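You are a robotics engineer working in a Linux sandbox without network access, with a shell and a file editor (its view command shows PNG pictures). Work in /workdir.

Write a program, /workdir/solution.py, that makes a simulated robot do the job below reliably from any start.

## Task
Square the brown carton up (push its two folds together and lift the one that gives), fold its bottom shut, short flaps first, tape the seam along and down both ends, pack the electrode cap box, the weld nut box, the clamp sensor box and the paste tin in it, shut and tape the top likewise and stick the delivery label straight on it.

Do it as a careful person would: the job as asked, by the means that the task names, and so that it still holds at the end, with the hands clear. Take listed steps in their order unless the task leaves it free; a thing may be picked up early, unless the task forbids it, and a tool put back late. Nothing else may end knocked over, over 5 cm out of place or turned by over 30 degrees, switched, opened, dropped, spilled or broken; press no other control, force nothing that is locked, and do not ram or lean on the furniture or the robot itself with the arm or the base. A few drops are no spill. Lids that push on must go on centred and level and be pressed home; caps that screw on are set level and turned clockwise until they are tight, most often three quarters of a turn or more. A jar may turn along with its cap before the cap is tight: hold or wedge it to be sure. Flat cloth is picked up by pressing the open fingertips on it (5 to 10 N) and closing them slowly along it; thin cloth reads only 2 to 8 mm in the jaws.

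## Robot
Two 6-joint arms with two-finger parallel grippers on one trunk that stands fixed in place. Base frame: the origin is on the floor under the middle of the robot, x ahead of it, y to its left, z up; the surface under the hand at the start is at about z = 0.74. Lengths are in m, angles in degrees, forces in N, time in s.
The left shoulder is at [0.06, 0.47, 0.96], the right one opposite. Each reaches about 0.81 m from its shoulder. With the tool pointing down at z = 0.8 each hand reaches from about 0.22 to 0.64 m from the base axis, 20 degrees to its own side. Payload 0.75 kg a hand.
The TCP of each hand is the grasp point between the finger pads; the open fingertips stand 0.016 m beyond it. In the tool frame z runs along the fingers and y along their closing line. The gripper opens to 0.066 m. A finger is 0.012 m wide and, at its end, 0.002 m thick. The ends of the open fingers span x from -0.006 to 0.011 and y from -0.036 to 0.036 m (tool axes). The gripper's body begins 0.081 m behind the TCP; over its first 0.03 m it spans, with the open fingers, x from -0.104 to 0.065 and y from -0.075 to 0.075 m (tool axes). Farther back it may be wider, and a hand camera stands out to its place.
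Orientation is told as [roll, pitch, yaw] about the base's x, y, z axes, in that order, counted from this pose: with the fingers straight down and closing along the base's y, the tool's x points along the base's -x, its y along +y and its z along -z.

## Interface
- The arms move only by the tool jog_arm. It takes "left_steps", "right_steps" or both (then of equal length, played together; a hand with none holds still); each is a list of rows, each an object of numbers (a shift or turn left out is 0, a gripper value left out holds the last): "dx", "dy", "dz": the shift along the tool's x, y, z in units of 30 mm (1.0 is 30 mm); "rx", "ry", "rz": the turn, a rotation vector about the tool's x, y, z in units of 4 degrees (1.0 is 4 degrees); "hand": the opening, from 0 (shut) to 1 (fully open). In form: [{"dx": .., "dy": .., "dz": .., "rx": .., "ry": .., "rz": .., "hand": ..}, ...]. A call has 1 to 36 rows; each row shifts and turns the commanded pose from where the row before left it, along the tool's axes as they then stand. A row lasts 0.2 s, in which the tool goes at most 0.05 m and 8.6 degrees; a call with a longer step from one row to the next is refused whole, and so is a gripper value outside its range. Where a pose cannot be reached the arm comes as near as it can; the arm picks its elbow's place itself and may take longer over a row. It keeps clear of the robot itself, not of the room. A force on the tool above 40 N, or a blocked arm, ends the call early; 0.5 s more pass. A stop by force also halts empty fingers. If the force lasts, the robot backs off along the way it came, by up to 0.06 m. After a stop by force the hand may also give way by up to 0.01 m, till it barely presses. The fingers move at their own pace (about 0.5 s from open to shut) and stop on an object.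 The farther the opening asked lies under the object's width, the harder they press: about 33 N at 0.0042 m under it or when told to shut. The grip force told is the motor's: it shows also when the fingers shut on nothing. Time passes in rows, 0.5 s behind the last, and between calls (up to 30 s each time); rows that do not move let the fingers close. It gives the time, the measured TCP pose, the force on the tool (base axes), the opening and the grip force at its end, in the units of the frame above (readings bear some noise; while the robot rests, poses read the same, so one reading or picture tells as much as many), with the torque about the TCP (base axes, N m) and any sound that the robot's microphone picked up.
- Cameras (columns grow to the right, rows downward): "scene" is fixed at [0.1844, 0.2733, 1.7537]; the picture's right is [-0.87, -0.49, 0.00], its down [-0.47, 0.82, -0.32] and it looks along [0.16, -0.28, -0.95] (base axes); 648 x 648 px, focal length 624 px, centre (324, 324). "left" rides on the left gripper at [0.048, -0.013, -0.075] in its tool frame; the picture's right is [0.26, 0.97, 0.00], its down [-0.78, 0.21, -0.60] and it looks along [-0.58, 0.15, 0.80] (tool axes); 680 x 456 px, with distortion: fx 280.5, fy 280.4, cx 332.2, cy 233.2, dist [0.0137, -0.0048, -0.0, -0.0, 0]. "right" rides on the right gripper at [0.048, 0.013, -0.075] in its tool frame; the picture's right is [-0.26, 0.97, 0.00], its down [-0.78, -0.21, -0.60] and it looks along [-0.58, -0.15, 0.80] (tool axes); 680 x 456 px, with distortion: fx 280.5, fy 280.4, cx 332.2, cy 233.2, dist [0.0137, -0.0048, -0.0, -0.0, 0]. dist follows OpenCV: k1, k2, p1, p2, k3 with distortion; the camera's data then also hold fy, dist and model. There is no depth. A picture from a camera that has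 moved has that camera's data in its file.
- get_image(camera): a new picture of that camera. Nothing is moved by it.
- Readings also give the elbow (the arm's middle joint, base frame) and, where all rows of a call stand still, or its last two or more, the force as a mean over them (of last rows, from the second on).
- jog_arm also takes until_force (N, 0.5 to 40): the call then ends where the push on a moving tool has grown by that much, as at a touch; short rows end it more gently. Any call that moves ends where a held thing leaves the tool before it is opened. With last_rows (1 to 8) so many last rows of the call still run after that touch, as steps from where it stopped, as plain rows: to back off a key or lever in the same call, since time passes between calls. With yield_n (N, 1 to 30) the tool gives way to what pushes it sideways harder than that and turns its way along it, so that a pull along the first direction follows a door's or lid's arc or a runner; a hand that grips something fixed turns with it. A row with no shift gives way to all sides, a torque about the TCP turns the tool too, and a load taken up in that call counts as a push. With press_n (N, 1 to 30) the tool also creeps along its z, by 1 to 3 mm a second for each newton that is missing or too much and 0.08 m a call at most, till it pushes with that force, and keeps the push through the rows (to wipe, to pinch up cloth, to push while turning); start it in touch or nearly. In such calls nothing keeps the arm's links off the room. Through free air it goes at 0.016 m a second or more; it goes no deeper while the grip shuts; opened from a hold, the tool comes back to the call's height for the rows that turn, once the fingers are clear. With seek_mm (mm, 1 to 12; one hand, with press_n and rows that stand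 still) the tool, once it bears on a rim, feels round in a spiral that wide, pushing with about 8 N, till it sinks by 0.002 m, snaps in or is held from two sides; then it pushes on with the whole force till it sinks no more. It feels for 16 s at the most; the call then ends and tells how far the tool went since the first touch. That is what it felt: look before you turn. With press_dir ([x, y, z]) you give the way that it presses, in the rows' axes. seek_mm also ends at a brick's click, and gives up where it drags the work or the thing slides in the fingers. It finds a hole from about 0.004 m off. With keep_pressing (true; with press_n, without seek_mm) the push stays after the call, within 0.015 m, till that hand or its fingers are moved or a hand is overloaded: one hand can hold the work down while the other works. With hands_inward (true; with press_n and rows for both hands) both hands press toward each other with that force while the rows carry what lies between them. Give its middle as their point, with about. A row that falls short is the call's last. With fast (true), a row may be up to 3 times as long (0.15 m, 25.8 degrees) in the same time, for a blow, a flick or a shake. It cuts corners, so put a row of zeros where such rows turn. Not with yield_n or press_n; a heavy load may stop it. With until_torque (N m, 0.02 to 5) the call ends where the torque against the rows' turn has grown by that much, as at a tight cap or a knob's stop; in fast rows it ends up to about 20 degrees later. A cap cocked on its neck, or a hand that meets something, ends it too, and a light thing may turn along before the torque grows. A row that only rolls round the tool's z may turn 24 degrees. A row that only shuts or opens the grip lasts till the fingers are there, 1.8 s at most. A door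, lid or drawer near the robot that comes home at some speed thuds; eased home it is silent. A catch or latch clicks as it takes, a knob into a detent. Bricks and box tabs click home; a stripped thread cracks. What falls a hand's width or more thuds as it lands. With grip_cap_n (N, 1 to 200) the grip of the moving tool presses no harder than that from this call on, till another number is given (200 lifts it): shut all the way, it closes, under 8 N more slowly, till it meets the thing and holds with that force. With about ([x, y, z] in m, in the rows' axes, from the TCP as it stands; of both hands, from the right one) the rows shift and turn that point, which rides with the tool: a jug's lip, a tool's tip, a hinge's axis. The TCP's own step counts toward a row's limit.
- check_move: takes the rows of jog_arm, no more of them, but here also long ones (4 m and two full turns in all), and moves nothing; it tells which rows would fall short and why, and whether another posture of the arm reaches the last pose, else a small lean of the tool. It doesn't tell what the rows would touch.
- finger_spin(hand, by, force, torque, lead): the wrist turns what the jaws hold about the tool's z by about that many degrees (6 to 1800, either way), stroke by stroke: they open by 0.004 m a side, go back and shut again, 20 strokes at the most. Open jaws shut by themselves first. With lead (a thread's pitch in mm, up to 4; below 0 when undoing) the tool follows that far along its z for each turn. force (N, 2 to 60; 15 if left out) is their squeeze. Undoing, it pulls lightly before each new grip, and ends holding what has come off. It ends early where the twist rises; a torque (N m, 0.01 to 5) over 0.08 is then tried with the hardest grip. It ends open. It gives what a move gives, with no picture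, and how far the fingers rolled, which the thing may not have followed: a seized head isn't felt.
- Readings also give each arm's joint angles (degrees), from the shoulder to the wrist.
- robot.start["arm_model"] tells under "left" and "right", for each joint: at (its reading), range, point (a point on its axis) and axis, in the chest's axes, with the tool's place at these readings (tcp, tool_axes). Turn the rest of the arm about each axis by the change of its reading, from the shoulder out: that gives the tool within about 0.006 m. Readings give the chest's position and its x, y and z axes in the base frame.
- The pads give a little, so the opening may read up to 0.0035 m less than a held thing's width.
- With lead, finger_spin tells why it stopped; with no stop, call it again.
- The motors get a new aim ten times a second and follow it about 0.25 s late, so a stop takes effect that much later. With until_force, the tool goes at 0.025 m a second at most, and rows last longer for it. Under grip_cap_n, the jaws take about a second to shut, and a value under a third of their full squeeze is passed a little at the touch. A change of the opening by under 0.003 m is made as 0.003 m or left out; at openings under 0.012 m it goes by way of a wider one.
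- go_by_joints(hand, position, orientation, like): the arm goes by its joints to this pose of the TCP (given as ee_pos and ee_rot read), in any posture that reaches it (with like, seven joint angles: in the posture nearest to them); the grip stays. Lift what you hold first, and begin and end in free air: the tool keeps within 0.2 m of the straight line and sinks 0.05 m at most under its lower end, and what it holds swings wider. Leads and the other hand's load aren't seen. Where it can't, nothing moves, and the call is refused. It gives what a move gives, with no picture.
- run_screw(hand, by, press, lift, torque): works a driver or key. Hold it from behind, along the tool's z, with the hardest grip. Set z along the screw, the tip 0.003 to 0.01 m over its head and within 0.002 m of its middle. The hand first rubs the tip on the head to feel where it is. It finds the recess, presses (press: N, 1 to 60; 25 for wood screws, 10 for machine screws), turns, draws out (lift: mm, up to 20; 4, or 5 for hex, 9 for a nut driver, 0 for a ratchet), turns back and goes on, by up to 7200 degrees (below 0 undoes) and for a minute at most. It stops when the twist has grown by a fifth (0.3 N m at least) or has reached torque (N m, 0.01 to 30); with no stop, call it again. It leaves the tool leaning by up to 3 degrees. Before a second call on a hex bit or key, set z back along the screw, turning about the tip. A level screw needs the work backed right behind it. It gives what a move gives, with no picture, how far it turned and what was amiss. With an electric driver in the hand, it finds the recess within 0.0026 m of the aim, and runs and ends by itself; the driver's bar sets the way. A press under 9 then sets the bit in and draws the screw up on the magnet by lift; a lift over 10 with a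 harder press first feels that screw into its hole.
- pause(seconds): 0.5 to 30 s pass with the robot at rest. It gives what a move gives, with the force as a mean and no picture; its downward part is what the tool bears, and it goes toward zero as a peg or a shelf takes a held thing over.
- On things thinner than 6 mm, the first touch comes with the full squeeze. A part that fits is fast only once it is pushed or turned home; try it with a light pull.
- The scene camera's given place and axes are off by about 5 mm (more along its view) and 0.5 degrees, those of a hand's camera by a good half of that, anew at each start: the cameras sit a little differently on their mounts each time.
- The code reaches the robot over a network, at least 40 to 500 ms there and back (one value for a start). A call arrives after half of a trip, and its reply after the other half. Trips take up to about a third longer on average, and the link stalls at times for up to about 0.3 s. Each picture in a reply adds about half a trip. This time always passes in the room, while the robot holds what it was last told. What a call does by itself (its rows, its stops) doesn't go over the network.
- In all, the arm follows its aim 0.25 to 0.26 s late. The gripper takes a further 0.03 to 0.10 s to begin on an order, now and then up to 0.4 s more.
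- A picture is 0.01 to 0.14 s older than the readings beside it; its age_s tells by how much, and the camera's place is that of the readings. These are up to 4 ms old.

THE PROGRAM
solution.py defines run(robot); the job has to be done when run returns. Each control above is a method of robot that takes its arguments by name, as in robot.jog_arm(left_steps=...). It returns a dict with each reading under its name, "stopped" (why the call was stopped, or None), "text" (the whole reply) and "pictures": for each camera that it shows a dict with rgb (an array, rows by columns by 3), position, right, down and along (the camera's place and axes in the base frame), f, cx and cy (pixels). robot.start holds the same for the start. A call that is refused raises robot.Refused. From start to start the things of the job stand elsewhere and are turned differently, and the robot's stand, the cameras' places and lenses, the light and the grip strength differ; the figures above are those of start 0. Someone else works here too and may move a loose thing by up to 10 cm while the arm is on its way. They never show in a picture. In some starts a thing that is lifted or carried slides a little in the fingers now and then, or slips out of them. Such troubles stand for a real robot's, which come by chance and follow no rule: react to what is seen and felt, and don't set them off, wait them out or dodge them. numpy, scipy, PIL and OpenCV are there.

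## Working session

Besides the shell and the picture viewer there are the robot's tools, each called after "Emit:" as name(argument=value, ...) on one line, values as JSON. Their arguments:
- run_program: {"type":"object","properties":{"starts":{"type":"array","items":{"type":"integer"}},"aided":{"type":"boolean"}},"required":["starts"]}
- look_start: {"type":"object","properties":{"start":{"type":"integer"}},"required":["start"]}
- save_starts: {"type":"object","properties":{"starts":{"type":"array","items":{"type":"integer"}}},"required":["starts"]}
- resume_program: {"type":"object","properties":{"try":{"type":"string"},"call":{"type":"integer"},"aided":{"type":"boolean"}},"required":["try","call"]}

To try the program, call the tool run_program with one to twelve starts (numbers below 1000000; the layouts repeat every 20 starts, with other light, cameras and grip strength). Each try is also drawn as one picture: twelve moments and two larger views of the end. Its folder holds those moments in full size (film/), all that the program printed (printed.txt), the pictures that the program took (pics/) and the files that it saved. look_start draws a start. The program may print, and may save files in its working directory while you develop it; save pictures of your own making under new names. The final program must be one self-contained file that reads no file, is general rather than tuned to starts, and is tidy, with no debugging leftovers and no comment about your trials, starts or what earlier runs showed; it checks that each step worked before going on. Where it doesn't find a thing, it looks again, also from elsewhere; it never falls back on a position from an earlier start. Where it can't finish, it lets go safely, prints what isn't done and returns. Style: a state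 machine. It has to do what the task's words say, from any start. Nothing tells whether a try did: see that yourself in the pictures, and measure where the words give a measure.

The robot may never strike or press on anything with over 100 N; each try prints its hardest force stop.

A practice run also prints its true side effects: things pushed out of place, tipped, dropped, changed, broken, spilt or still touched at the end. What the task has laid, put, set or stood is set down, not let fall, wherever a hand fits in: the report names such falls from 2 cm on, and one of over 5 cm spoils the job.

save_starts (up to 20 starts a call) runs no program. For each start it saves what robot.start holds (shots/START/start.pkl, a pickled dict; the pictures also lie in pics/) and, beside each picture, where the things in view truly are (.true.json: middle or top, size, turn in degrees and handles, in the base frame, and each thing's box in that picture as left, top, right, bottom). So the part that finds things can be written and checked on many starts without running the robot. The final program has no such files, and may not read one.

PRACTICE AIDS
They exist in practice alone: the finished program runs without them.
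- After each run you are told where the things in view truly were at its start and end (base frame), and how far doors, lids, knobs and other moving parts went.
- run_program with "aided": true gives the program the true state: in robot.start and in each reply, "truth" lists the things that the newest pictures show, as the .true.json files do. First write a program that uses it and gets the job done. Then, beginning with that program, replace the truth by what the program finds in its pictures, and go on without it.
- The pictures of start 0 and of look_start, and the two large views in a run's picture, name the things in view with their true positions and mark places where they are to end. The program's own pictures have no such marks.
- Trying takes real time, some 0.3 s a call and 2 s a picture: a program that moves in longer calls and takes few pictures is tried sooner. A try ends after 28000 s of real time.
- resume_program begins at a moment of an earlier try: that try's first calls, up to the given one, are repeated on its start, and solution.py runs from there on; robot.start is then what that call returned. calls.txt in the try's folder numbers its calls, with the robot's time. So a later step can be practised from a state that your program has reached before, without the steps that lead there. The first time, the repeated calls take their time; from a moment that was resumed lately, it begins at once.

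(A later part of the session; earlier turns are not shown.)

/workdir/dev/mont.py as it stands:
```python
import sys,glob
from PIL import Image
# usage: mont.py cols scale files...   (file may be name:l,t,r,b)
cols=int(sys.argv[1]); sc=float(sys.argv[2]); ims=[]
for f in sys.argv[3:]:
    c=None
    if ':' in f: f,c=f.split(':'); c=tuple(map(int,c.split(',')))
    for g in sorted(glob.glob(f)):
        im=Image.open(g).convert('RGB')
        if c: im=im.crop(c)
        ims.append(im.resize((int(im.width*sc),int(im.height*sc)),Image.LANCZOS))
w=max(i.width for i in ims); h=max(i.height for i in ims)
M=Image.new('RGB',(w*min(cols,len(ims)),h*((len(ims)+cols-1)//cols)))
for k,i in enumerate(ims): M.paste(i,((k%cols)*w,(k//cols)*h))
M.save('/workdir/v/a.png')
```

Emit:
run_program(starts=[0,1,2,3,4,5,6,7,8,14], aided=true)

```text
start 0: the program ran to its end; ended at 285 s after 134 calls; force stops 1, the hardest at 43 N; side effects: none; picture: runs/099_start0/film.png
truly, at the start (base frame, m): brown carton middle [0.385, -0.082, 0.742], turned -104.0 degrees; electrode cap box middle [0.302, 0.171, 0.754], turned 52.0 degrees; brown carton inside top [0.342, -0.071, 0.828], turned -104.0 degrees; weld nut box middle [0.308, 0.353, 0.759], turned 37.0 degrees; clamp sensor box middle [0.39, 0.128, 0.757], turned 82.0 degrees; paste tin middle [0.551, 0.081, 0.758], turned -179.0 degrees; delivery label middle [0.517, 0.269, 0.815], turned -55.0 degrees; label feeder middle [0.538, 0.284, 0.777], turned -55.0 degrees; brown carton left bottom flap middle [0.307, -0.025, 0.749], turned to 0.0 degrees (shut 90.0, open 0.0); brown carton front bottom flap middle [0.294, -0.058, 0.742], turned to 0.0 degrees (shut 90.0, open 0.0); brown carton left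 wall middle [0.394, -0.048, 0.749], turned to 2.0 degrees (shut 90.0, open 0.0); brown carton back bottom flap middle [0.252, -0.223, 0.752], turned to 0.0 degrees (shut 90.0, open 0.0); brown carton back wall middle [0.343, -0.246, 0.752], turned to 178.0 degrees (shut 90.0, open 0.0); brown carton left top flap middle [0.481, -0.07, 0.749], turned to 0.0 degrees (shut 90.0, open 0.0); brown carton front top flap middle [0.476, -0.105, 0.742], turned to 0.0 degrees (shut 90.0, open 0.0); brown carton back top flap middle [0.434, -0.27, 0.752], turned to 0.0 degrees (shut 90.0, open 0.0)
truly, at the end (base frame, m): brown carton middle [0.388, -0.08, 0.742], turned -107.0 degrees; electrode cap box middle [0.302, 0.171, 0.754], turned 52.0 degrees; brown carton inside top [0.345, -0.067, 0.828], turned -107.0 degrees; weld nut box middle [0.308, 0.353, 0.759], turned 37.0 degrees; clamp sensor box middle [0.393, 0.32, 0.757], turned 30.0 degrees; paste tin middle [0.234, 0.242, 0.758], turned 61.0 degrees; delivery label middle [0.517, 0.269, 0.815], turned -55.0 degrees
truly, parts that move: brown carton left bottom flap turns from 90 (shut) to 0 (open) degrees: 0 at the start, 0 to 0 on the way, 0 at the end; brown carton front bottom flap turns from 90 (shut) to 0 (open) degrees: 0 at the start, 0 to 0 on the way, 0 at the end; brown carton left wall turns from 90 (shut) to 0 (open) degrees: 2 at the start, 2 to 2 on the way, 2 at the end; brown carton back bottom flap turns from 90 (shut) to 0 (open) degrees: 0 at the start, 0 to 0 on the way, 0 at the end; brown carton back wall turns from 90 (shut) to 0 (open) degrees: 178 at the start, 178 to 178 on the way, 178 at the end; brown carton left top flap turns from 90 (shut) to 0 (open) degrees: 0 at the start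, 0 to 0 on the way, 0 at the end; brown carton front top flap turns from 90 (shut) to 0 (open) degrees: 0 at the start, 0 to 0 on the way, 0 at the end; brown carton back top flap turns from 90 (shut) to 0 (open) degrees: 0 at the start, 0 to 0 on the way, 0 at the end

start 1: the program ran to its end; ended at 1240 s after 561 calls; force stops 0; side effects: none; picture: runs/099_start1/film.png
truly, at the start (base frame, m): brown carton middle [0.394, -0.162, 0.742], turned -103.0 degrees; electrode cap box middle [0.349, 0.219, 0.754], turned 108.0 degrees; brown carton inside top [0.351, -0.151, 0.828], turned -103.0 degrees; weld nut box middle [0.273, 0.075, 0.759], turned -127.0 degrees; clamp sensor box middle [0.444, 0.103, 0.757], turned 52.0 degrees; paste tin middle [0.52, 0.202, 0.758], turned 0.0 degrees; delivery label middle [0.577, 0.028, 0.815], turned -56.0 degrees; brown carton left bottom flap middle [0.315, -0.107, 0.749], turned to 0.0 degrees (shut 90.0, open 0.0); brown carton front bottom flap middle [0.303, -0.14, 0.742], turned to 0.0 degrees (shut 90.0, open 0.0); brown carton left wall middle [0.402, -0.127, 0.749], turned to 2.0 degrees (shut 90.0, open 0.0); brown carton left top flap middle [0.49, -0.148, 0.749], turned to 0.0 degrees (shut 90.0, open 0.0); brown carton front top flap middle [0.485, -0.183, 0.742], turned to 0.0 degrees (shut 90.0, open 0.0); brown carton back bottom flap middle [0.263, -0.305, 0.752], turned to 0.0 degrees (shut 90.0, open 0.0); brown carton back wall middle [0.354, -0.327, 0.752], turned to 178.0 degrees (shut 90.0, open 0.0); label feeder middle [0.599, 0.043, 0.777], turned -56.0 degrees; brown carton back top flap middle [0.446, -0.349, 0.752], turned to 0.0 degrees (shut 90.0, open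 0.0)
truly, at the end (base frame, m): brown carton middle [0.45, -0.183, 0.792], turned -79.0 degrees; delivery label middle [0.325, -0.21, 0.845], turned -169.0 degrees; red tape gun middle [0.451, -0.606, 0.769], turned -3.0 degrees
truly, parts that move: brown carton left bottom flap turns from 90 (shut) to 0 (open) degrees: 0 at the start, 0 to 102.7 on the way, 89.7 at the end; brown carton front bottom flap turns from 90 (shut) to 0 (open) degrees: 0 at the start, 0 to 90.3 on the way, 90 at the end; brown carton left wall turns from 90 (shut) to 0 (open) degrees: 2 at the start, 2 to 134.4 on the way, 88.6 at the end; brown carton left top flap turns from 90 (shut) to 0 (open) degrees: 0 at the start, 0 to 95.1 on the way, 89.8 at the end; brown carton front top flap turns from 90 (shut) to 0 (open) degrees: 0 at the start, -1.2 to 90.3 on the way, 90.1 at the end; brown carton back bottom flap turns from 90 (shut) to 0 (open) degrees: 0 at the start, -1 to 90.3 on the way, 90 at the end; brown carton back wall turns from 90 (shut) to 0 (open) degrees: 178 at the start, 45.6 to 178 on the way, 91.4 at the end; brown carton back top flap turns from 90 (shut) to 0 (open) degrees: 0 at the start, -0.7 to 90.3 on the way, 90.1 at the end

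start 2: the program ran to its end; ended at 524 s after 248 calls; force stops 0; side effects: none; picture: runs/099_start2/film.png
truly, at the start (base frame, m): brown carton middle [0.331, -0.177, 0.742], turned -93.0 degrees; electrode cap box middle [0.298, 0.134, 0.754], turned -10.0 degrees; brown carton inside top [0.287, -0.175, 0.828], turned -93.0 degrees; weld nut box middle [0.321, -0.009, 0.759], turned 0.0 degrees; clamp sensor box middle [0.426, 0.026, 0.757], turned -85.0 degrees; paste tin middle [0.398, 0.235, 0.758], turned -150.0 degrees; delivery label middle [0.599, 0.028, 0.815], turned -77.0 degrees; brown carton left wall middle [0.333, -0.142, 0.749], turned to 2.0 degrees (shut 90.0, open 0.0); brown carton left top flap middle [0.423, -0.147, 0.749], turned to 0.0 degrees (shut 90.0, open 0.0); brown carton front top flap middle [0.425, -0.183, 0.742], turned to 0.0 degrees (shut 90.0, open 0.0); brown carton left bottom flap middle [0.244, -0.137, 0.749], turned to 0.0 degrees (shut 90.0, open 0.0); brown carton front bottom flap middle [0.238, -0.172, 0.742], turned to 0.0 degrees (shut 90.0, open 0.0); brown carton back wall middle [0.322, -0.347, 0.752], turned to 178.0 degrees (shut 90.0, open 0.0); brown carton back top flap middle [0.416, -0.352, 0.752], turned to 0.0 degrees (shut 90.0, open 0.0); brown carton back bottom flap middle [0.228, -0.342, 0.752], turned to 0.0 degrees (shut 90.0, open 0.0); label feeder middle [0.624, 0.034, 0.777], turned -77.0 degrees
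truly, at the end (base frame, m): brown carton middle [0.345, -0.056, 0.876], turned -101.0 degrees; electrode cap box middle [0.298, 0.134, 0.754], turned -10.0 degrees; brown carton inside top [0.43, -0.072, 0.921], turned -101.0 degrees; weld nut box middle [0.439, 0.082, 0.759], turned 0.0 degrees; clamp sensor box middle [0.276, 0.243, 0.757], turned -180.0 degrees; paste tin middle [0.398, 0.235, 0.758], turned -150.0 degrees; delivery label middle [0.599, 0.028, 0.815], turned -77.0 degrees; red tape gun middle [0.439, -0.46, 0.789], turned 108.0 degrees
truly, parts that move: brown carton left wall turns from 90 (shut) to 0 (open) degrees: 2 at the start, 2 to 135 on the way, 89.9 at the end; brown carton left top flap turns from 90 (shut) to 0 (open) degrees: 0 at the start, 0 to 0 on the way, -0 at the end; brown carton front top flap turns from 90 (shut) to 0 (open) degrees: 0 at the start, -1.8 to 2.1 on the way, -1.2 at the end; brown carton left bottom flap turns from 90 (shut) to 0 (open) degrees: 0 at the start, 0 to 103.3 on the way, 87.4 at the end; brown carton front bottom flap turns from 90 (shut) to 0 (open) degrees: 0 at the start, 0 to 90.3 on the way, 51.1 at the end; brown carton back wall turns from 90 (shut) to 0 (open) degrees: 178 at the start, 45 to 178 on the way, 90.6 at the end; brown carton back top flap turns from 90 (shut) to 0 (open) degrees: 0 at the start, 0 to 2.6 on the way, 1.4 at the end; brown carton back bottom flap turns from 90 (shut) to 0 (open) degrees: 0 at the start, -1.4 to 90.3 on the way, 51.3 at the end

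start 3: the program ran to its end; ended at 1399 s after 524 calls; force stops 0; side effects: none; picture: runs/099_start3/film.png
truly, at the start (base frame, m): brown carton middle [0.498, -0.149, 0.742], turned -102.0 degrees; electrode cap box middle [0.34, 0.07, 0.754], turned -29.0 degrees; brown carton inside top [0.455, -0.139, 0.828], turned -102.0 degrees; weld nut box middle [0.461, 0.052, 0.759], turned 93.0 degrees; clamp sensor box middle [0.491, 0.183, 0.757], turned -98.0 degrees; paste tin middle [0.407, 0.206, 0.758], turned 131.0 degrees; delivery label middle [0.65, 0.08, 0.815], turned -78.0 degrees; brown carton left bottom flap middle [0.418, -0.095, 0.749], turned to 0.0 degrees (shut 90.0, open 0.0); brown carton front bottom flap middle [0.406, -0.129, 0.742], turned to 0.0 degrees (shut 90.0, open 0.0); brown carton back bottom flap middle [0.37, -0.295, 0.752], turned to 0.0 degrees (shut 90.0, open 0.0); brown carton left wall middle [0.506, -0.114, 0.749], turned to 2.0 degrees (shut 90.0, open 0.0); brown carton back wall middle [0.462, -0.315, 0.752], turned to 178.0 degrees (shut 90.0, open 0.0); brown carton left top flap middle [0.593, -0.133, 0.749], turned to 0.0 degrees (shut 90.0, open 0.0); brown carton front top flap middle [0.59, -0.169, 0.742], turned to 0.0 degrees (shut 90.0, open 0.0); brown carton back top flap middle [0.554, -0.335, 0.752], turned to 0.0 degrees (shut 90.0, open 0.0); label feeder middle [0.676, 0.085, 0.777], turned -78.0 degrees
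truly, at the end (base frame, m): brown carton middle [0.448, -0.18, 0.792], turned -78.0 degrees; delivery label middle [0.323, -0.208, 0.845], turned -168.0 degrees
truly, parts that move: brown carton left bottom flap turns from 90 (shut) to 0 (open) degrees: 0 at the start, 0 to 103.9 on the way, 89.7 at the end; brown carton front bottom flap turns from 90 (shut) to 0 (open) degrees: 0 at the start, 0 to 90.3 on the way, 90 at the end; brown carton back bottom flap turns from 90 (shut) to 0 (open) degrees: 0 at the start, -0.6 to 90.3 on the way, 90 at the end; brown carton left wall turns from 90 (shut) to 0 (open) degrees: 2 at the start, 2 to 134.5 on the way, 88.6 at the end; brown carton back wall turns from 90 (shut) to 0 (open) degrees: 178 at the start, 45.5 to 178 on the way, 91.4 at the end; brown carton left top flap turns from 90 (shut) to 0 (open) degrees: 0 at the start, 0 to 95.1 on the way, 89.9 at the end; brown carton front top flap turns from 90 (shut) to 0 (open) degrees: 0 at the start, -0.9 to 90.3 on the way, 90.1 at the end; brown carton back top flap turns from 90 (shut) to 0 (open) degrees: 0 at the start, -1.7 to 90.3 on the way, 90.1 at the end

start 4: the program ran to its end; ended at 629 s after 286 calls; force stops 0; side effects: spares back bottom is still touched; picture: runs/099_start4/film.png
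truly, at the start (base frame, m): brown carton middle [0.385, -0.115, 0.742], turned -90.0 degrees; electrode cap box middle [0.474, 0.271, 0.754], turned -18.0 degrees; brown carton inside top [0.34, -0.115, 0.828], turned -90.0 degrees; weld nut box middle [0.335, 0.27, 0.759], turned -117.0 degrees; clamp sensor box middle [0.438, 0.105, 0.757], turned -178.0 degrees; paste tin middle [0.569, -0.02, 0.758], turned -154.0 degrees; delivery label middle [0.55, 0.125, 0.815], turned -90.0 degrees; label feeder middle [0.576, 0.125, 0.777], turned -90.0 degrees; brown carton left bottom flap middle [0.295, -0.08, 0.749], turned to 0.0 degrees (shut 90.0, open 0.0); brown carton left wall middle [0.385, -0.08, 0.749], turned to 2.0 degrees (shut 90.0, open 0.0); brown carton front bottom flap middle [0.291, -0.115, 0.742], turned to 0.0 degrees (shut 90.0, open 0.0); brown carton left top flap middle [0.475, -0.08, 0.749], turned to 0.0 degrees (shut 90.0, open 0.0); brown carton front top flap middle [0.479, -0.115, 0.742], turned to 0.0 degrees (shut 90.0, open 0.0); brown carton back bottom flap middle [0.291, -0.285, 0.752], turned to 0.0 degrees (shut 90.0, open 0.0); brown carton back wall middle [0.385, -0.285, 0.752], turned to 178.0 degrees (shut 90.0, open 0.0); brown carton back top flap middle [0.479, -0.285, 0.752], turned to 0.0 degrees (shut 90.0, open 0.0)
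truly, at the end (base frame, m): electrode cap box middle [0.474, 0.271, 0.754], turned -18.0 degrees; weld nut box middle [0.335, 0.27, 0.759], turned -117.0 degrees; clamp sensor box middle [0.272, 0.201, 0.757], turned 120.0 degrees; paste tin middle [0.233, 0.057, 0.758], turned -64.0 degrees; delivery label middle [0.55, 0.125, 0.815], turned -90.0 degrees; brown carton left bottom flap middle [0.142, 0.619, 1.001], turned to 89.7 degrees (shut 90.0, open 0.0); brown carton back bottom flap middle [0.213, 0.677, 0.986], turned to 89.1 degrees (shut 90.0, open 0.0); brown carton left wall middle [0.08, 0.633, 1.008], turned to 87.8 degrees (shut 90.0, open 0.0); brown carton back wall middle [0.189, 0.739, 0.997], turned to 92.2 degrees (shut 90.0, open 0.0); brown carton front bottom flap middle [0.189, 0.617, 0.928], turned to 89.6 degrees (shut 90.0, open 0.0); brown carton left top flap middle [0.021, 0.691, 0.973], turned to 0.0 degrees (shut 90.0, open 0.0); red tape gun middle [0.427, -0.515, 0.769], turned 10.0 degrees
truly, parts that move: brown carton left bottom flap turns from 90 (shut) to 0 (open) degrees: 0 at the start, 0 to 103.9 on the way, 89.7 at the end; brown carton left wall turns from 90 (shut) to 0 (open) degrees: 2 at the start, 2 to 134.8 on the way, 87.8 at the end; brown carton front bottom flap turns from 90 (shut) to 0 (open) degrees: 0 at the start, 0 to 90.3 on the way, 89.6 at the end; brown carton left top flap turns from 90 (shut) to 0 (open) degrees: 0 at the start, 0 to 0 on the way, 0 at the end; brown carton front top flap turns from 90 (shut) to 0 (open) degrees: 0 at the start, -2.3 to 2.8 on the way, 0.7 at the end; brown carton back bottom flap turns from 90 (shut) to 0 (open) degrees: 0 at the start, -1.4 to 90.3 on the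 way, 89.1 at the end; brown carton back wall turns from 90 (shut) to 0 (open) degrees: 178 at the start, 45.1 to 178 on the way, 92.2 at the end; brown carton back top flap turns from 90 (shut) to 0 (open) degrees: 0 at the start, 0 to 1.3 on the way, 1.1 at the end

start 5: the program ran to its end; ended at 1441 s after 553 calls; force stops 0; side effects: none; picture: runs/099_start5/film.png
truly, at the start (base frame, m): brown carton middle [0.385, -0.215, 0.742], turned -90.0 degrees; electrode cap box middle [0.3, -0.025, 0.754], turned -2.0 degrees; brown carton inside top [0.34, -0.215, 0.828], turned -90.0 degrees; weld nut box middle [0.356, 0.17, 0.759], turned 100.0 degrees; clamp sensor box middle [0.428, 0.061, 0.757], turned -50.0 degrees; paste tin middle [0.451, 0.16, 0.758], turned 171.0 degrees; delivery label middle [0.55, 0.025, 0.815], turned -90.0 degrees; brown carton left wall middle [0.385, -0.18, 0.749], turned to 2.0 degrees (shut 90.0, open 0.0); brown carton front bottom flap middle [0.291, -0.215, 0.742], turned to 0.0 degrees (shut 90.0, open 0.0); brown carton left bottom flap middle [0.295, -0.18, 0.749], turned to 0.0 degrees (shut 90.0, open 0.0); brown carton back wall middle [0.385, -0.385, 0.752], turned to 178.0 degrees (shut 90.0, open 0.0); brown carton back bottom flap middle [0.291, -0.385, 0.752], turned to 0.0 degrees (shut 90.0, open 0.0); brown carton front top flap middle [0.479, -0.215, 0.742], turned to 0.0 degrees (shut 90.0, open 0.0); brown carton left top flap middle [0.475, -0.18, 0.749], turned to 0.0 degrees (shut 90.0, open 0.0); brown carton back top flap middle [0.479, -0.385, 0.752], turned to 0.0 degrees (shut 90.0, open 0.0); leaflet middle [0.719, -0.32, 0.873], turned -90.0 degrees
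truly, at the end (base frame, m): brown carton middle [0.46, -0.176, 0.792], turned -78.0 degrees; delivery label middle [0.335, -0.207, 0.845], turned -168.0 degrees; red tape gun middle [0.424, -0.616, 0.769], turned 9.0 degrees
truly, parts that move: brown carton left wall turns from 90 (shut) to 0 (open) degrees: 2 at the start, 2 to 133.9 on the way, 87.7 at the end; brown carton front bottom flap turns from 90 (shut) to 0 (open) degrees: 0 at the start, 0 to 90.3 on the way, 90 at the end; brown carton left bottom flap turns from 90 (shut) to 0 (open) degrees: 0 at the start, 0 to 103.2 on the way, 89.7 at the end; brown carton back wall turns from 90 (shut) to 0 (open) degrees: 178 at the start, 46.1 to 178 on the way, 92.3 at the end; brown carton back bottom flap turns from 90 (shut) to 0 (open) degrees: 0 at the start, -0.8 to 90.3 on the way, 90 at the end; brown carton front top flap turns from 90 (shut) to 0 (open) degrees: 0 at the start, -1.8 to 90.3 on the way, 90.1 at the end; brown carton left top flap turns from 90 (shut) to 0 (open) degrees: 0 at the start, 0 to 94.7 on the way, 89.8 at the end; brown carton back top flap turns from 90 (shut) to 0 (open) degrees: 0 at the start, -1.5 to 90.3 on the way, 90.1 at the end

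start 6: the program ran to its end; ended at 520 s after 241 calls; force stops 1, the hardest at 40 N; side effects: spares left bottom is still touched; spares front bottom is still touched; picture: runs/099_start6/film.png
truly, at the start (base frame, m): brown carton middle [0.359, -0.142, 0.742], turned -101.0 degrees; electrode cap box middle [0.257, 0.066, 0.754], turned -17.0 degrees; brown carton inside top [0.316, -0.133, 0.828], turned -101.0 degrees; weld nut box middle [0.326, 0.215, 0.759], turned 121.0 degrees; clamp sensor box middle [0.407, 0.067, 0.757], turned 77.0 degrees; paste tin middle [0.394, 0.308, 0.758], turned 78.0 degrees; delivery label middle [0.512, 0.096, 0.815], turned -108.0 degrees; brown carton left bottom flap middle [0.278, -0.09, 0.749], turned to 0.0 degrees (shut 90.0, open 0.0); brown carton front bottom flap middle [0.267, -0.124, 0.742], turned to 0.0 degrees (shut 90.0, open 0.0); brown carton left wall middle [0.366, -0.107, 0.749], turned to 2.0 degrees (shut 90.0, open 0.0); label feeder middle [0.537, 0.088, 0.777], turned -108.0 degrees; brown carton back bottom flap middle [0.235, -0.291, 0.752], turned to 0.0 degrees (shut 90.0, open 0.0); brown carton left top flap middle [0.454, -0.125, 0.749], turned to 0.0 degrees (shut 90.0, open 0.0); brown carton back wall middle [0.327, -0.309, 0.752], turned to 178.0 degrees (shut 90.0, open 0.0); brown carton front top flap middle [0.452, -0.16, 0.742], turned to 0.0 degrees (shut 90.0, open 0.0); brown carton back top flap middle [0.419, -0.327, 0.752], turned to 0.0 degrees (shut 90.0, open 0.0)
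truly, at the end (base frame, m): brown carton middle [0.127, 0.645, 0.954], turned -7.0 degrees; electrode cap box middle [0.257, 0.066, 0.754], turned -17.0 degrees; weld nut box middle [0.326, 0.215, 0.759], turned 121.0 degrees; clamp sensor box middle [0.234, 0.323, 0.757], turned -94.0 degrees; paste tin middle [0.394, 0.308, 0.758], turned 78.0 degrees; delivery label middle [0.512, 0.096, 0.815], turned -108.0 degrees; brown carton left bottom flap middle [0.177, 0.686, 1.063], turned to 87.0 degrees (shut 90.0, open 0.0); brown carton front bottom flap middle [0.2, 0.618, 0.991], turned to 45.4 degrees (shut 90.0, open 0.0); brown carton left wall middle [0.125, 0.719, 1.084], turned to 89.8 degrees (shut 90.0, open 0.0); brown carton back bottom flap middle [0.269, 0.706, 1.019], turned to 40.4 degrees (shut 90.0, open 0.0); brown carton back wall middle [0.228, 0.78, 0.995], turned to 90.2 degrees (shut 90.0, open 0.0); brown carton left top flap middle [0.063, 0.775, 1.051], turned to 0.0 degrees (shut 90.0, open 0.0); brown carton front top flap middle [0.063, 0.704, 0.919], turned to 0.5 degrees (shut 90.0, open 0.0); red tape gun middle [0.382, -0.51, 0.769], turned 9.0 degrees
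truly, parts that move: brown carton left bottom flap turns from 90 (shut) to 0 (open) degrees: 0 at the start, 0 to 103.6 on the way, 87 at the end; brown carton front bottom flap turns from 90 (shut) to 0 (open) degrees: 0 at the start, 0 to 75.7 on the way, 45.4 at the end; brown carton left wall turns from 90 (shut) to 0 (open) degrees: 2 at the start, 2 to 135 on the way, 89.8 at the end; brown carton back bottom flap turns from 90 (shut) to 0 (open) degrees: 0 at the start, 0 to 75.2 on the way, 40.4 at the end; brown carton left top flap turns from 90 (shut) to 0 (open) degrees: 0 at the start, 0 to 0 on the way, 0 at the end; brown carton back wall turns from 90 (shut) to 0 (open) degrees: 178 at the start, 45 to 178 on the way, 90.2 at the end; brown carton front top flap turns from 90 (shut) to 0 (open) degrees: 0 at the start, 0 to 2.1 on the way, 0.5 at the end; brown carton back top flap turns from 90 (shut) to 0 (open) degrees: 0 at the start, 0 to 0.4 on the way, 0.4 at the end

start 7: the program ran to its end; ended at 1391 s after 526 calls; force stops 1, the hardest at 56 N; side effects: none; picture: runs/099_start7/film.png
truly, at the start (base frame, m): brown carton middle [0.335, -0.165, 0.742], turned -90.0 degrees; electrode cap box middle [0.25, 0.025, 0.754], turned -2.0 degrees; brown carton inside top [0.29, -0.165, 0.828], turned -90.0 degrees; weld nut box middle [0.396, 0.162, 0.759], turned -178.0 degrees; clamp sensor box middle [0.402, 0.024, 0.757], turned 55.0 degrees; paste tin middle [0.276, 0.214, 0.758], turned 58.0 degrees; delivery label middle [0.5, 0.075, 0.815], turned -90.0 degrees; brown carton back top flap middle [0.429, -0.335, 0.752], turned to 0.0 degrees (shut 90.0, open 0.0); brown carton back wall middle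 [0.335, -0.335, 0.752], turned to 178.0 degrees (shut 90.0, open 0.0); leaflet middle [0.669, -0.27, 0.873], turned -90.0 degrees; brown carton front top flap middle [0.429, -0.165, 0.742], turned to 0.0 degrees (shut 90.0, open 0.0); brown carton left top flap middle [0.425, -0.13, 0.749], turned to 0.0 degrees (shut 90.0, open 0.0); brown carton left wall middle [0.335, -0.13, 0.749], turned to 2.0 degrees (shut 90.0, open 0.0); brown carton back bottom flap middle [0.241, -0.335, 0.752], turned to 0.0 degrees (shut 90.0, open 0.0); red tape gun middle [0.374, -0.566, 0.769], turned 10.0 degrees; brown carton front bottom flap middle [0.241, -0.165, 0.742], turned to 0.0 degrees (shut 90.0, open 0.0)
truly, at the end (base frame, m): brown carton middle [0.457, -0.143, 0.792], turned -78.0 degrees; delivery label middle [0.331, -0.174, 0.845], turned -169.0 degrees; red tape gun middle [0.374, -0.566, 0.769], turned 10.0 degrees
truly, parts that move: brown carton back top flap turns from 90 (shut) to 0 (open) degrees: 0 at the start, -0.2 to 90.3 on the way, 90 at the end; brown carton back wall turns from 90 (shut) to 0 (open) degrees: 178 at the start, 46.7 to 178 on the way, 92.2 at the end; brown carton front top flap turns from 90 (shut) to 0 (open) degrees: 0 at the start, -1.8 to 90.3 on the way, 90.1 at the end; brown carton left top flap turns from 90 (shut) to 0 (open) degrees: 0 at the start, 0 to 95.2 on the way, 89.8 at the end; brown carton left wall turns from 90 (shut) to 0 (open) degrees: 2 at the start, 2 to 133.3 on the way, 87.8 at the end; brown carton back bottom flap turns from 90 (shut) to 0 (open) degrees: 0 at the start, 0 to 90.3 on the way, 90 at the end; brown carton front bottom flap turns from 90 (shut) to 0 (open) degrees: 0 at the start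, 0 to 90.3 on the way, 90 at the end; brown carton left bottom flap turns from 90 (shut) to 0 (open) degrees: 0 at the start, 0 to 95.3 on the way, 89.7 at the end

start 8: the program ran to its end; ended at 661 s after 286 calls; force stops 0; side effects: spares back bottom is still touched; picture: runs/099_start8/film.png
truly, at the start (base frame, m): brown carton middle [0.458, -0.188, 0.742], turned -84.0 degrees; electrode cap box middle [0.464, 0.015, 0.754], turned 10.0 degrees; brown carton inside top [0.413, -0.192, 0.828], turned -84.0 degrees; weld nut box middle [0.34, 0.215, 0.759], turned -165.0 degrees; clamp sensor box middle [0.403, 0.118, 0.757], turned -150.0 degrees; paste tin middle [0.544, 0.246, 0.758], turned -75.0 degrees; delivery label middle [0.615, 0.034, 0.815], turned -69.0 degrees; brown carton left bottom flap middle [0.365, -0.162, 0.749], turned to 0.0 degrees (shut 90.0, open 0.0); brown carton front bottom flap middle [0.364, -0.197, 0.742], turned to 0.0 degrees (shut 90.0, open 0.0); brown carton left wall middle [0.454, -0.153, 0.749], turned to 2.0 degrees (shut 90.0, open 0.0); brown carton left top flap middle [0.544, -0.144, 0.749], turned to 0.0 degrees (shut 90.0, open 0.0); brown carton back bottom flap middle [0.381, -0.366, 0.752], turned to 0.0 degrees (shut 90.0, open 0.0); brown carton front top flap middle [0.551, -0.178, 0.742], turned to 0.0 degrees (shut 90.0, open 0.0); label feeder middle [0.639, 0.043, 0.777], turned -69.0 degrees; brown carton back wall middle [0.474, -0.357, 0.752], turned to 178.0 degrees (shut 90.0, open 0.0); brown carton back top flap middle [0.568, -0.348, 0.752], turned to 0.0 degrees (shut 90.0, open 0.0)
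truly, at the end (base frame, m): electrode cap box middle [0.277, 0.118, 0.754], turned 90.0 degrees; weld nut box middle [0.34, 0.215, 0.759], turned -165.0 degrees; clamp sensor box middle [0.403, 0.118, 0.757], turned -150.0 degrees; paste tin middle [0.544, 0.246, 0.758], turned -75.0 degrees; delivery label middle [0.615, 0.034, 0.815], turned -69.0 degrees; brown carton left bottom flap middle [0.144, 0.622, 0.999], turned to 89.7 degrees (shut 90.0, open 0.0); brown carton back bottom flap middle [0.214, 0.679, 0.986], turned to 88.7 degrees (shut 90.0, open 0.0); brown carton left wall middle [0.082, 0.636, 1.007], turned to 88.9 degrees (shut 90.0, open 0.0); brown carton back wall middle [0.19, 0.741, 0.997], turned to 91.1 degrees (shut 90.0, open 0.0); brown carton front bottom flap middle [0.192, 0.621, 0.925], turned to 89.5 degrees (shut 90.0, open 0.0); brown carton left top flap middle [0.023, 0.694, 0.973], turned to 0.0 degrees (shut 90.0, open 0.0); brown carton back top flap middle [0.128, 0.801, 0.961], turned to 1.0 degrees (shut 90.0, open 0.0)
truly, parts that move: brown carton left bottom flap turns from 90 (shut) to 0 (open) degrees: 0 at the start, 0 to 103.7 on the way, 89.7 at the end; brown carton front bottom flap turns from 90 (shut) to 0 (open) degrees: 0 at the start, 0 to 90.3 on the way, 89.5 at the end; brown carton left wall turns from 90 (shut) to 0 (open) degrees: 2 at the start, 2 to 133.1 on the way, 88.9 at the end; brown carton left top flap turns from 90 (shut) to 0 (open) degrees: 0 at the start, 0 to 0 on the way, 0 at the end; brown carton back bottom flap turns from 90 (shut) to 0 (open) degrees: 0 at the start, 0 to 90.3 on the way, 88.7 at the end; brown carton front top flap turns from 90 (shut) to 0 (open) degrees: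 0 at the start, -1.4 to 1.1 on the way, -1.1 at the end; brown carton back wall turns from 90 (shut) to 0 (open) degrees: 178 at the start, 46.9 to 178 on the way, 91.1 at the end; brown carton back top flap turns from 90 (shut) to 0 (open) degrees: 0 at the start, 0 to 1.3 on the way, 1 at the end

start 14: the program ran to its end; ended at 663 s after 253 calls; force stops 1, the hardest at 40 N; side effects: spares left bottom is still touched; spares front bottom is still touched; picture: runs/099_start14/film.png
truly, at the start (base frame, m): brown carton middle [0.382, -0.259, 0.742], turned -84.0 degrees; electrode cap box middle [0.293, -0.007, 0.754], turned -59.0 degrees; brown carton inside top [0.338, -0.263, 0.828], turned -84.0 degrees; weld nut box middle [0.306, 0.103, 0.759], turned -30.0 degrees; clamp sensor box middle [0.399, -0.06, 0.757], turned 122.0 degrees; paste tin middle [0.404, 0.131, 0.758], turned 112.0 degrees; delivery label middle [0.523, 0.133, 0.815], turned -83.0 degrees; brown carton left wall middle [0.379, -0.224, 0.749], turned to 2.0 degrees (shut 90.0, open 0.0); brown carton left top flap middle [0.468, -0.215, 0.749], turned to 0.0 degrees (shut 90.0, open 0.0); brown carton front top flap middle [0.475, -0.249, 0.742], turned to 0.0 degrees (shut 90.0, open 0.0); brown carton left bottom flap middle [0.289, -0.233, 0.749], turned to 0.0 degrees (shut 90.0, open 0.0); brown carton front bottom flap middle [0.289, -0.268, 0.742], turned to 0.0 degrees (shut 90.0, open 0.0); brown carton back wall middle [0.399, -0.428, 0.752], turned to 178.0 degrees (shut 90.0, open 0.0); label feeder middle [0.549, 0.137, 0.777], turned -83.0 degrees; brown carton back top flap middle [0.493, -0.418, 0.752], turned to 0.0 degrees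 (shut 90.0, open 0.0); brown carton back bottom flap middle [0.306, -0.437, 0.752], turned to 0.0 degrees (shut 90.0, open 0.0)
truly, at the end (base frame, m): brown carton middle [0.112, 0.646, 0.96], turned -12.0 degrees; electrode cap box middle [0.281, 0.202, 0.754], turned 1.0 degrees; weld nut box middle [0.306, 0.103, 0.759], turned -30.0 degrees; clamp sensor box middle [0.278, 0.282, 0.757], turned 1.0 degrees; paste tin middle [0.404, 0.131, 0.758], turned 112.0 degrees; delivery label middle [0.523, 0.133, 0.815], turned -83.0 degrees; brown carton left bottom flap middle [0.169, 0.689, 1.066], turned to 86.6 degrees (shut 90.0, open 0.0); brown carton front bottom flap middle [0.187, 0.619, 0.994], turned to 44.8 degrees (shut 90.0, open 0.0); brown carton left wall middle [0.117, 0.724, 1.088], turned to 90.1 degrees (shut 90.0, open 0.0); brown carton back bottom flap middle [0.258, 0.707, 1.016], turned to 39.8 degrees (shut 90.0, open 0.0); brown carton back wall middle [0.217, 0.781, 0.992], turned to 89.9 degrees (shut 90.0, open 0.0); brown carton left top flap middle [0.055, 0.78, 1.057], turned to 0.0 degrees (shut 90.0, open 0.0); red tape gun middle [0.401, -0.66, 0.769], turned 2.0 degrees
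truly, parts that move: brown carton left wall turns from 90 (shut) to 0 (open) degrees: 2 at the start, 2 to 135 on the way, 90.1 at the end; brown carton left top flap turns from 90 (shut) to 0 (open) degrees: 0 at the start, 0 to 0 on the way, 0 at the end; brown carton front top flap turns from 90 (shut) to 0 (open) degrees: 0 at the start, 0 to 0.9 on the way, 0.1 at the end; brown carton left bottom flap turns from 90 (shut) to 0 (open) degrees: 0 at the start, 0 to 103.8 on the way, 86.6 at the end; brown carton front bottom flap turns from 90 (shut) to 0 (open) degrees: 0 at the start, 0 to 72.4 on the way, 44.8 at the end; brown carton back wall turns from 90 (shut) to 0 (open) degrees: 178 at the start, 45 to 178 on the way, 89.9 at the end; brown carton back top flap turns from 90 (shut) to 0 (open) degrees: 0 at the start, 0 to 0.6 on the way, 0.5 at the end; brown carton back bottom flap turns from 90 (shut) to 0 (open) degrees: 0 at the start, 0 to 74.6 on the way, 39.8 at the end
```

```bash
cd /workdir; cat > dev/lg.sh <<'E'
#!/bin/bash
# lg.sh run : failures of each start
for d in /workdir/runs/$1_start*; do echo "--- ${d##*_}"; awk '/== /{st=$NF; c=$1} /FAILED|STOP|NOTE|Traceback|Error|^not done|^done|^[a-z_]+: |slant|letting/{ if ($0 ~ /NOTE/ && $0 ~ /rip|click/ && $0 !~ /thud|short|left the/) next; if ($0 ~ /^[a-z_]+: / && last ~ /FAILED/) {last=$0; next}; print st, substr($0,1,'${2:-150}'); last=$0 }' $d/log.txt | head -${3:-8}; done
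E
chmod +x dev/lg.sh; dev/lg.sh 099 130 6
```

```text
--- start0
square    STOP #64 t179 stopped in row 2 (right hand): the force on the tool passed its limit at 43 N (the readings are from after the st
square    FAILED #64 stopped in row 2 (right hand): the force on the tool passed its limit at 43 N (the readings are from after the stop)
square    FAILED #87 the fold does not give ['square']
square    FAILED #107 the fold does not give ['square']
square    FAILED #127 the fold does not give ['square']
give_up not done: square the carton up, shut and tape the bottom, pack the electrode cap box, pack the weld nut box, pack the clamp sensor
--- start1
square    FAILED #60 the fold does not give ['square']
tape    FAILED #199 an arm cannot follow its path ['tape', 'roll', 'g', 'follow', 'follow']
tape    NOTE #222 t480 heard: snap
pack    STOP #347 t781 stopped in row 7 (left hand): the held thing left the tool; the commanded pose is now the measured one F [2,-1,0
pack    NOTE #347 t781 stopped in row 7 (left hand): the held thing left the tool; the commanded pose is now the measured one
pack    FAILED #347 stopped in row 7 (left hand): the held thing left the tool; the commanded pose is now the measured one ['pack', 'mo
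--- start14
fold_long    STOP #162 t455 stopped in row 17 (left hand): the force on the tool passed its limit at 40 N (the readings are from after the s
fold_long    FAILED #163 stopped in row 17 (left hand): the force on the tool passed its limit at 40 N (the readings are from after the stop
fold_short    FAILED #185 the carton is not to be seen ['fold_short', 'look_at_carton', 'look_round']
fold_short    FAILED #201 the carton is not to be seen ['fold_short', 'look_at_carton', 'look_round']
fold_short    FAILED #217 the carton is not to be seen ['fold_short', 'look_at_carton', 'look_round']
fold_short    FAILED #233 the carton is not to be seen ['fold_short', 'look_at_carton', 'look_round']
--- start2
fetch_gun    STOP #172 t392 stopped in row 6 (right hand): the held thing left the tool; the commanded pose is now the measured one F [-1,3,
fetch_gun    NOTE #172 t392 stopped in row 6 (right hand): the held thing left the tool; the commanded pose is now the measured one
fetch_gun    FAILED #172 stopped in row 6 (right hand): the held thing left the tool; the commanded pose is now the measured one ['fetch_gun
tape    log find_grip AttributeError("'NoneType' object has no attribute 'p'")
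tape    FAILED #197 the tape gun has caught on the carton ['tape', 'roll']
tape    log find_grip AttributeError("'NoneType' object has no attribute 'p'")
--- start3
square    FAILED #69 the fold does not give ['square']
tape    NOTE #219 t590 heard: snap
tape    NOTE #433 t1163 heard: snap
return_gun    STOP #441 t1191 stopped in row 3 (right hand): the held thing left the tool; the commanded pose is now the measured one F [2,-1
return_gun    NOTE #441 t1191 stopped in row 3 (right hand): the held thing left the tool; the commanded pose is now the measured one
return_gun    FAILED #441 stopped in row 3 (right hand): the held thing left the tool; the commanded pose is now the measured one ['return_gu
--- start4
tape    NOTE #192 t450 heard: snap
check_tape    FAILED #218 the carton is not to be seen ['check_tape', 'look_at_carton', 'look_round']
check_tape    FAILED #234 the carton is not to be seen ['check_tape', 'look_at_carton', 'look_round']
check_tape    FAILED #250 the carton is not to be seen ['check_tape', 'look_at_carton', 'look_round']
check_tape    FAILED #266 the carton is not to be seen ['check_tape', 'look_at_carton', 'look_round']
give_up not done: shut and tape the bottom, pack the electrode cap box, pack the weld nut box, pack the clamp sensor box, pack the paste t
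--- start5
fold_short    STOP #142 t387 stopped in row 7 (right hand): the held thing left the tool; the commanded pose is now the measured one F [-1,3,
fold_short    NOTE #142 t387 stopped in row 7 (right hand): the held thing left the tool; the commanded pose is now the measured one
tape    NOTE #209 t529 heard: snap
fold_short    STOP #366 t970 stopped in row 14 (left hand): the held thing left the tool; the commanded pose is now the measured one F [0,0,0
fold_short    NOTE #366 t970 stopped in row 14 (left hand): the held thing left the tool; the commanded pose is now the measured one
tape    NOTE #426 t1103 heard: snap
--- start6
clear    STOP #43 t129 stopped in row 6 (right hand): the held thing left the tool; the commanded pose is now the measured one F [1,1,0]
clear    NOTE #43 t129 stopped in row 6 (right hand): the held thing left the tool; the commanded pose is now the measured one
clear    FAILED #43 stopped in row 6 (right hand): the held thing left the tool; the commanded pose is now the measured one ['clear', 't
fold_long    STOP #150 t365 stopped in row 17 (left hand): the force on the tool passed its limit at 40 N (the readings are from after the s
fold_long    FAILED #151 stopped in row 17 (left hand): the force on the tool passed its limit at 40 N (the readings are from after the stop
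fold_short    FAILED #173 the carton is not to be seen ['fold_short', 'look_at_carton', 'look_round']
--- start7
tape    NOTE #209 t536 heard: snap
pack    STOP #292 t760 stopped in row 21 (right hand): the force on the tool passed its limit at 56 N (the readings are from after the 
pack    FAILED #292 stopped in row 21 (right hand): the force on the tool passed its limit at 56 N (the readings are from after the sto
fold_long    STOP #406 t1067 stopped in row 1 (left hand): the held thing left the tool; the commanded pose is now the measured one F [-2,3,
fold_long    NOTE #406 t1067 stopped in row 1 (left hand): the held thing left the tool; the commanded pose is now the measured one
tape    NOTE #459 t1185 heard: snap
--- start8
tape    NOTE #192 t458 heard: snap
check_tape    FAILED #218 the carton is not to be seen ['check_tape', 'look_at_carton', 'look_round']
check_tape    FAILED #234 the carton is not to be seen ['check_tape', 'look_at_carton', 'look_round']
check_tape    FAILED #250 the carton is not to be seen ['check_tape', 'look_at_carton', 'look_round']
check_tape    FAILED #266 the carton is not to be seen ['check_tape', 'look_at_carton', 'look_round']
give_up not done: shut and tape the bottom, pack the electrode cap box, pack the weld nut box, pack the clamp sensor box, pack the paste t
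```

```bash
cd /workdir; awk '/== tape/,/FAILED/' runs/099_start4/log.txt | cut -c1-170; echo; awk '/== tape/,/check_tape/' runs/099_start5/log.txt | cut -c1-170 | head -14; echo; awk '/== fold_short/,/FAILED/' runs/099_start6/log.txt | cut -c1-190
```

```text
#171 t397 cpu34 pic75 == tape
   #171 enter r 0.9 (-50,60)
   #177 t408 grip ok [0,-1,1] [0.2 1.9 0.3]
   #177 enter r 0.9 (-50,60)
   NOTE #179 t418 heard: rip, rip
    #180 f (344,-159,17.3) z876 sp87.7 b[90,90,90,90] t[-2,0,0,0] [-3,4,28] [3,2,-12]
   NOTE #181 t422 heard: rip, rip, rip
    #182 f (344,-159,17.1) z876 sp87.7 b[90,90,90,90] t[-2,0,0,0] [-3,4,29] [0,-6,6]
    #184 s (344,-159,17.2) z876 sp87.8 b[90,90,90,90] t[-2,0,0,0] [2,-4,-6] [1,-6,6]
   #184 enter l 1.0 (0.068,0.1,65,-30,-90)
    #187 f (344,-159,17.3) z876 sp87.8 b[90,90,90,90] t[-2,0,0,0] [3,0,24] [1,-3,7]
   NOTE #188 t438 heard: rip, rip, rip, rip
    #189 f (344,-158,17.2) z876 sp87.8 b[90,90,90,90] t[-2,0,0,0] [1,-3,22] [-1,22,-7]
   NOTE #190 t445 heard: rip
    #191 f (344,-159,17.1) z876 sp87.8 b[90,90,90,90] t[-2,0,0,0] [1,-1,23] [-1,20,-9]
   NOTE #192 t450 heard: snap
    #193 f (344,-159,17.1) z876 sp87.8 b[90,90,90,90] t[-2,0,0,0] [1,-1,22] [2,16,-1]
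    #195 s (341,-158,17.2) z910 sp87.8 b[90,90,90,90] [2,-2,-8] [2,14,-2]
#195 t453 cpu35 pic86 == return_gun
   #195 enter r 1.0 (P[50,0,5][0,0,180],0)
#203 t483 cpu35 pic86 == check_tape
   #208 t491 carton NO (350,-158,17.2) sp87 [91,90,90,90] | (312,-34,8.4) z920 sp87.8 b[90,90,90,90]
   #213 t497 carton NO (350,-158,17.2) sp87 [91,90,90,90] | (339,-104,42.3) z999 sp87.8 b[90,90,90,90]
   #218 t508 carton NO (350,-158,17.2) sp87 [91,90,90,90] | (253,-28,20.7) z969 sp87.8 b[90,90,90,90]
   FAILED #218 the carton is not to be seen ['check_tape', 'look_at_carton', 'look_round']

#188 t468 cpu26 pic83 == tape
   #188 enter r 0.9 (-50,60)
   #194 t480 grip ok [1,-1,0] [ 0.7 -0.2 -0.7]
   #194 enter r 0.9 (-50,60)
   NOTE #196 t491 heard: rip, rip
    #197 f (369,-194,19.3) z876 sp87.7 b[90,90,90,90] t[-2,0,2,0] [-2,5,25] [2,-2,-13]
   NOTE #198 t496 heard: rip, rip, rip, rip
    #199 f (369,-194,19.3) z876 sp87.7 b[90,90,90,90] t[-2,0,2,0] [-2,4,25] [-2,-8,6]
    #201 s (369,-194,19.3) z876 sp87.7 b[90,90,90,90] t[-2,0,2,0] [6,-16,-2] [-1,-6,6]
   #201 enter l 1.0 (0.068,0.1,65,-30,-90)
    #204 f (369,-194,19.3) z876 sp87.7 b[90,90,90,90] t[-2,0,2,0] [-6,5,23] [1,-5,6]
   NOTE #205 t516 heard: rip, rip, rip, rip
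    #206 f (369,-194,19.6) z876 sp87.7 b[90,90,90,90] t[-1,0,2,0] [-3,4,22] [-1,22,-8]
   NOTE #207 t523 heard: rip

#121 t312 cpu34 pic51 == fold_short
   #128 t322 carton ok (372,-159,18.8) sp89 [-1,1,3,-1] | (371,-160,18.7) z876 sp88.3
   #128 enter l 0.2 54 r 1.0 62
   #133 t331 carton ok (371,-160,18.4) sp88 [0,1,3,0] | (371,-160,18.7) z876 sp88.3
    #136 f (362,-162,18.7) z876 sp87.7 b[75,94,1,102] t[2,0,0,0] [9,-16,0] [-5,4,16]
    #138 f (360,-162,19.3) z879 sp87.7 b[76,88,1,102] [4,-8,1] [-10,1,-1]
   #141 t348 carton ok (360,-160,19.6) sp88 [71,87,0,92] | (361,-162,19.4) z879 sp87.7 b[76,88,1,102]
#141 t348 cpu35 pic61 == fold_long
   #141 enter r 1.0 20
   #144 t352 carton ok (360,-160,20.0) sp87 [72,84,-1,92] | (361,-162,19.4) z879 sp87.7 b[76,88,1,102]
    #146 f (361,-162,19.7) z879 sp87.7 b[76,88,1,102] [3,-6,2] [18,1,-3]
    #149 f (361,-160,18.9) z878 sp87.7 b[76,89,75,101] [0,-1,0] [5,2,8]
   STOP #150 t365 stopped in row 17 (left hand): the force on the tool passed its limit at 40 N (the readings are from after the stop); the commanded pose is now the measured one F [-4,8,2] 
   FAILED #151 stopped in row 17 (left hand): the force on the tool passed its limit at 40 N (the readings are from after the stop); the commanded pose is now the measured one ['fold_long', 
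#156 t373 cpu36 pic65 == fold_short
   #163 t380 carton NO (360,-160,20.0) sp87 [43,89,74,89] | (323,-20,4.3) z924 sp89.8 b[45,87,40,87]
   #168 t387 carton NO (360,-160,20.0) sp87 [43,89,74,89] | (346,-60,15.5) z994 sp89.8 b[45,87,40,87]
   #173 t397 carton NO (360,-160,20.0) sp87 [43,89,74,89] | (298,-16,-6.2) z1003 sp89.9 b[45,87,40,87]
   FAILED #173 the carton is not to be seen ['fold_short', 'look_at_carton', 'look_round']
#174 t399 cpu38 pic74 == fold_short
   #179 t405 carton NO (360,-160,20.0) sp87 [43,89,74,89] | (384,-47,-33.6) z975 sp89.9 b[45,87,40,87]
   #184 t414 carton NO (360,-160,20.0) sp87 [43,89,74,89] | (360,-110,51.8) z1020 sp89.9 b[45,87,40,87]
   #189 t423 carton NO (360,-160,20.0) sp87 [43,89,74,89] | (294,-58,45.7) z1036 sp89.9 b[45,87,40,87]
   FAILED #189 the carton is not to be seen ['fold_short', 'look_at_carton', 'look_round']
#190 t426 cpu39 pic83 == fold_short
   #195 t431 carton NO (360,-160,20.0) sp87 [43,89,74,89] | (372,-61,-20.9) z984 sp89.9 b[45,87,40,87]
   #200 t439 carton NO (360,-160,20.0) sp87 [43,89,74,89] | (359,-110,52.5) z1021 sp89.9 b[45,87,40,87]
   #205 t448 carton NO (360,-160,20.0) sp87 [43,89,74,89] | (294,-58,45.0) z1037 sp89.9 b[45,87,40,87]
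   FAILED #205 the carton is not to be seen ['fold_short', 'look_at_carton', 'look_round']
#206 t451 cpu41 pic92 == fold_short
   #211 t456 carton NO (360,-160,20.0) sp87 [43,89,74,89] | (370,-60,-20.7) z984 sp89.9 b[45,87,40,87]
   #216 t463 carton NO (360,-160,20.0) sp87 [43,89,74,89] | (359,-110,53.2) z1020 sp89.8 b[46,87,40,87]
   #221 t473 carton NO (360,-160,20.0) sp87 [43,89,74,89] | (294,-58,45.8) z1036 sp89.8 b[46,87,40,87]
   FAILED #221 the carton is not to be seen ['fold_short', 'look_at_carton', 'look_round']
```

```bash
cd /workdir; ls runs/099_start4/pics/*.png | xargs -n1 basename | tail -48 | head -18 | tr '\n' ' '; echo; ls runs/099_start6/pics/*.png | xargs -n1 basename | sed -n '58,75p' | tr '\n' ' '; ls runs/099_start4/film | tr '\n' ' '
```

```text
205_scene.png 208_scene.png 210_scene.png 212_scene.png 214_scene.png 216_scene.png 228_scene.png 229_left.png 230_right.png 233_scene.png 234_left.png 235_right.png 238_scene.png 239_left.png 240_right.png 244_scene.png 245_left.png 246_right.png 
151_scene.png 152_left.png 153_right.png 156_scene.png 158_scene.png 160_scene.png 161_right.png 163_scene.png 164_right.png 166_scene.png 169_scene.png 182_scene.png 183_left.png 184_right.png 187_scene.png 188_left.png 189_right.png 192_scene.png 00_0s.png 01_86s.png 02_212s.png 03_272s.png 04_359s.png 05_377s.png 06_439s.png 07_498s.png 08_534s.png 09_558s.png 10_589s.png 11_629s.png 
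```

```bash
cd /workdir/runs; python3 ../dev/mont.py 3 0.62 099_start4/pics/{229,239,245}_left.png 099_start6/pics/{164_right,183_left,188_left}.png
```

```text
(no output)
```

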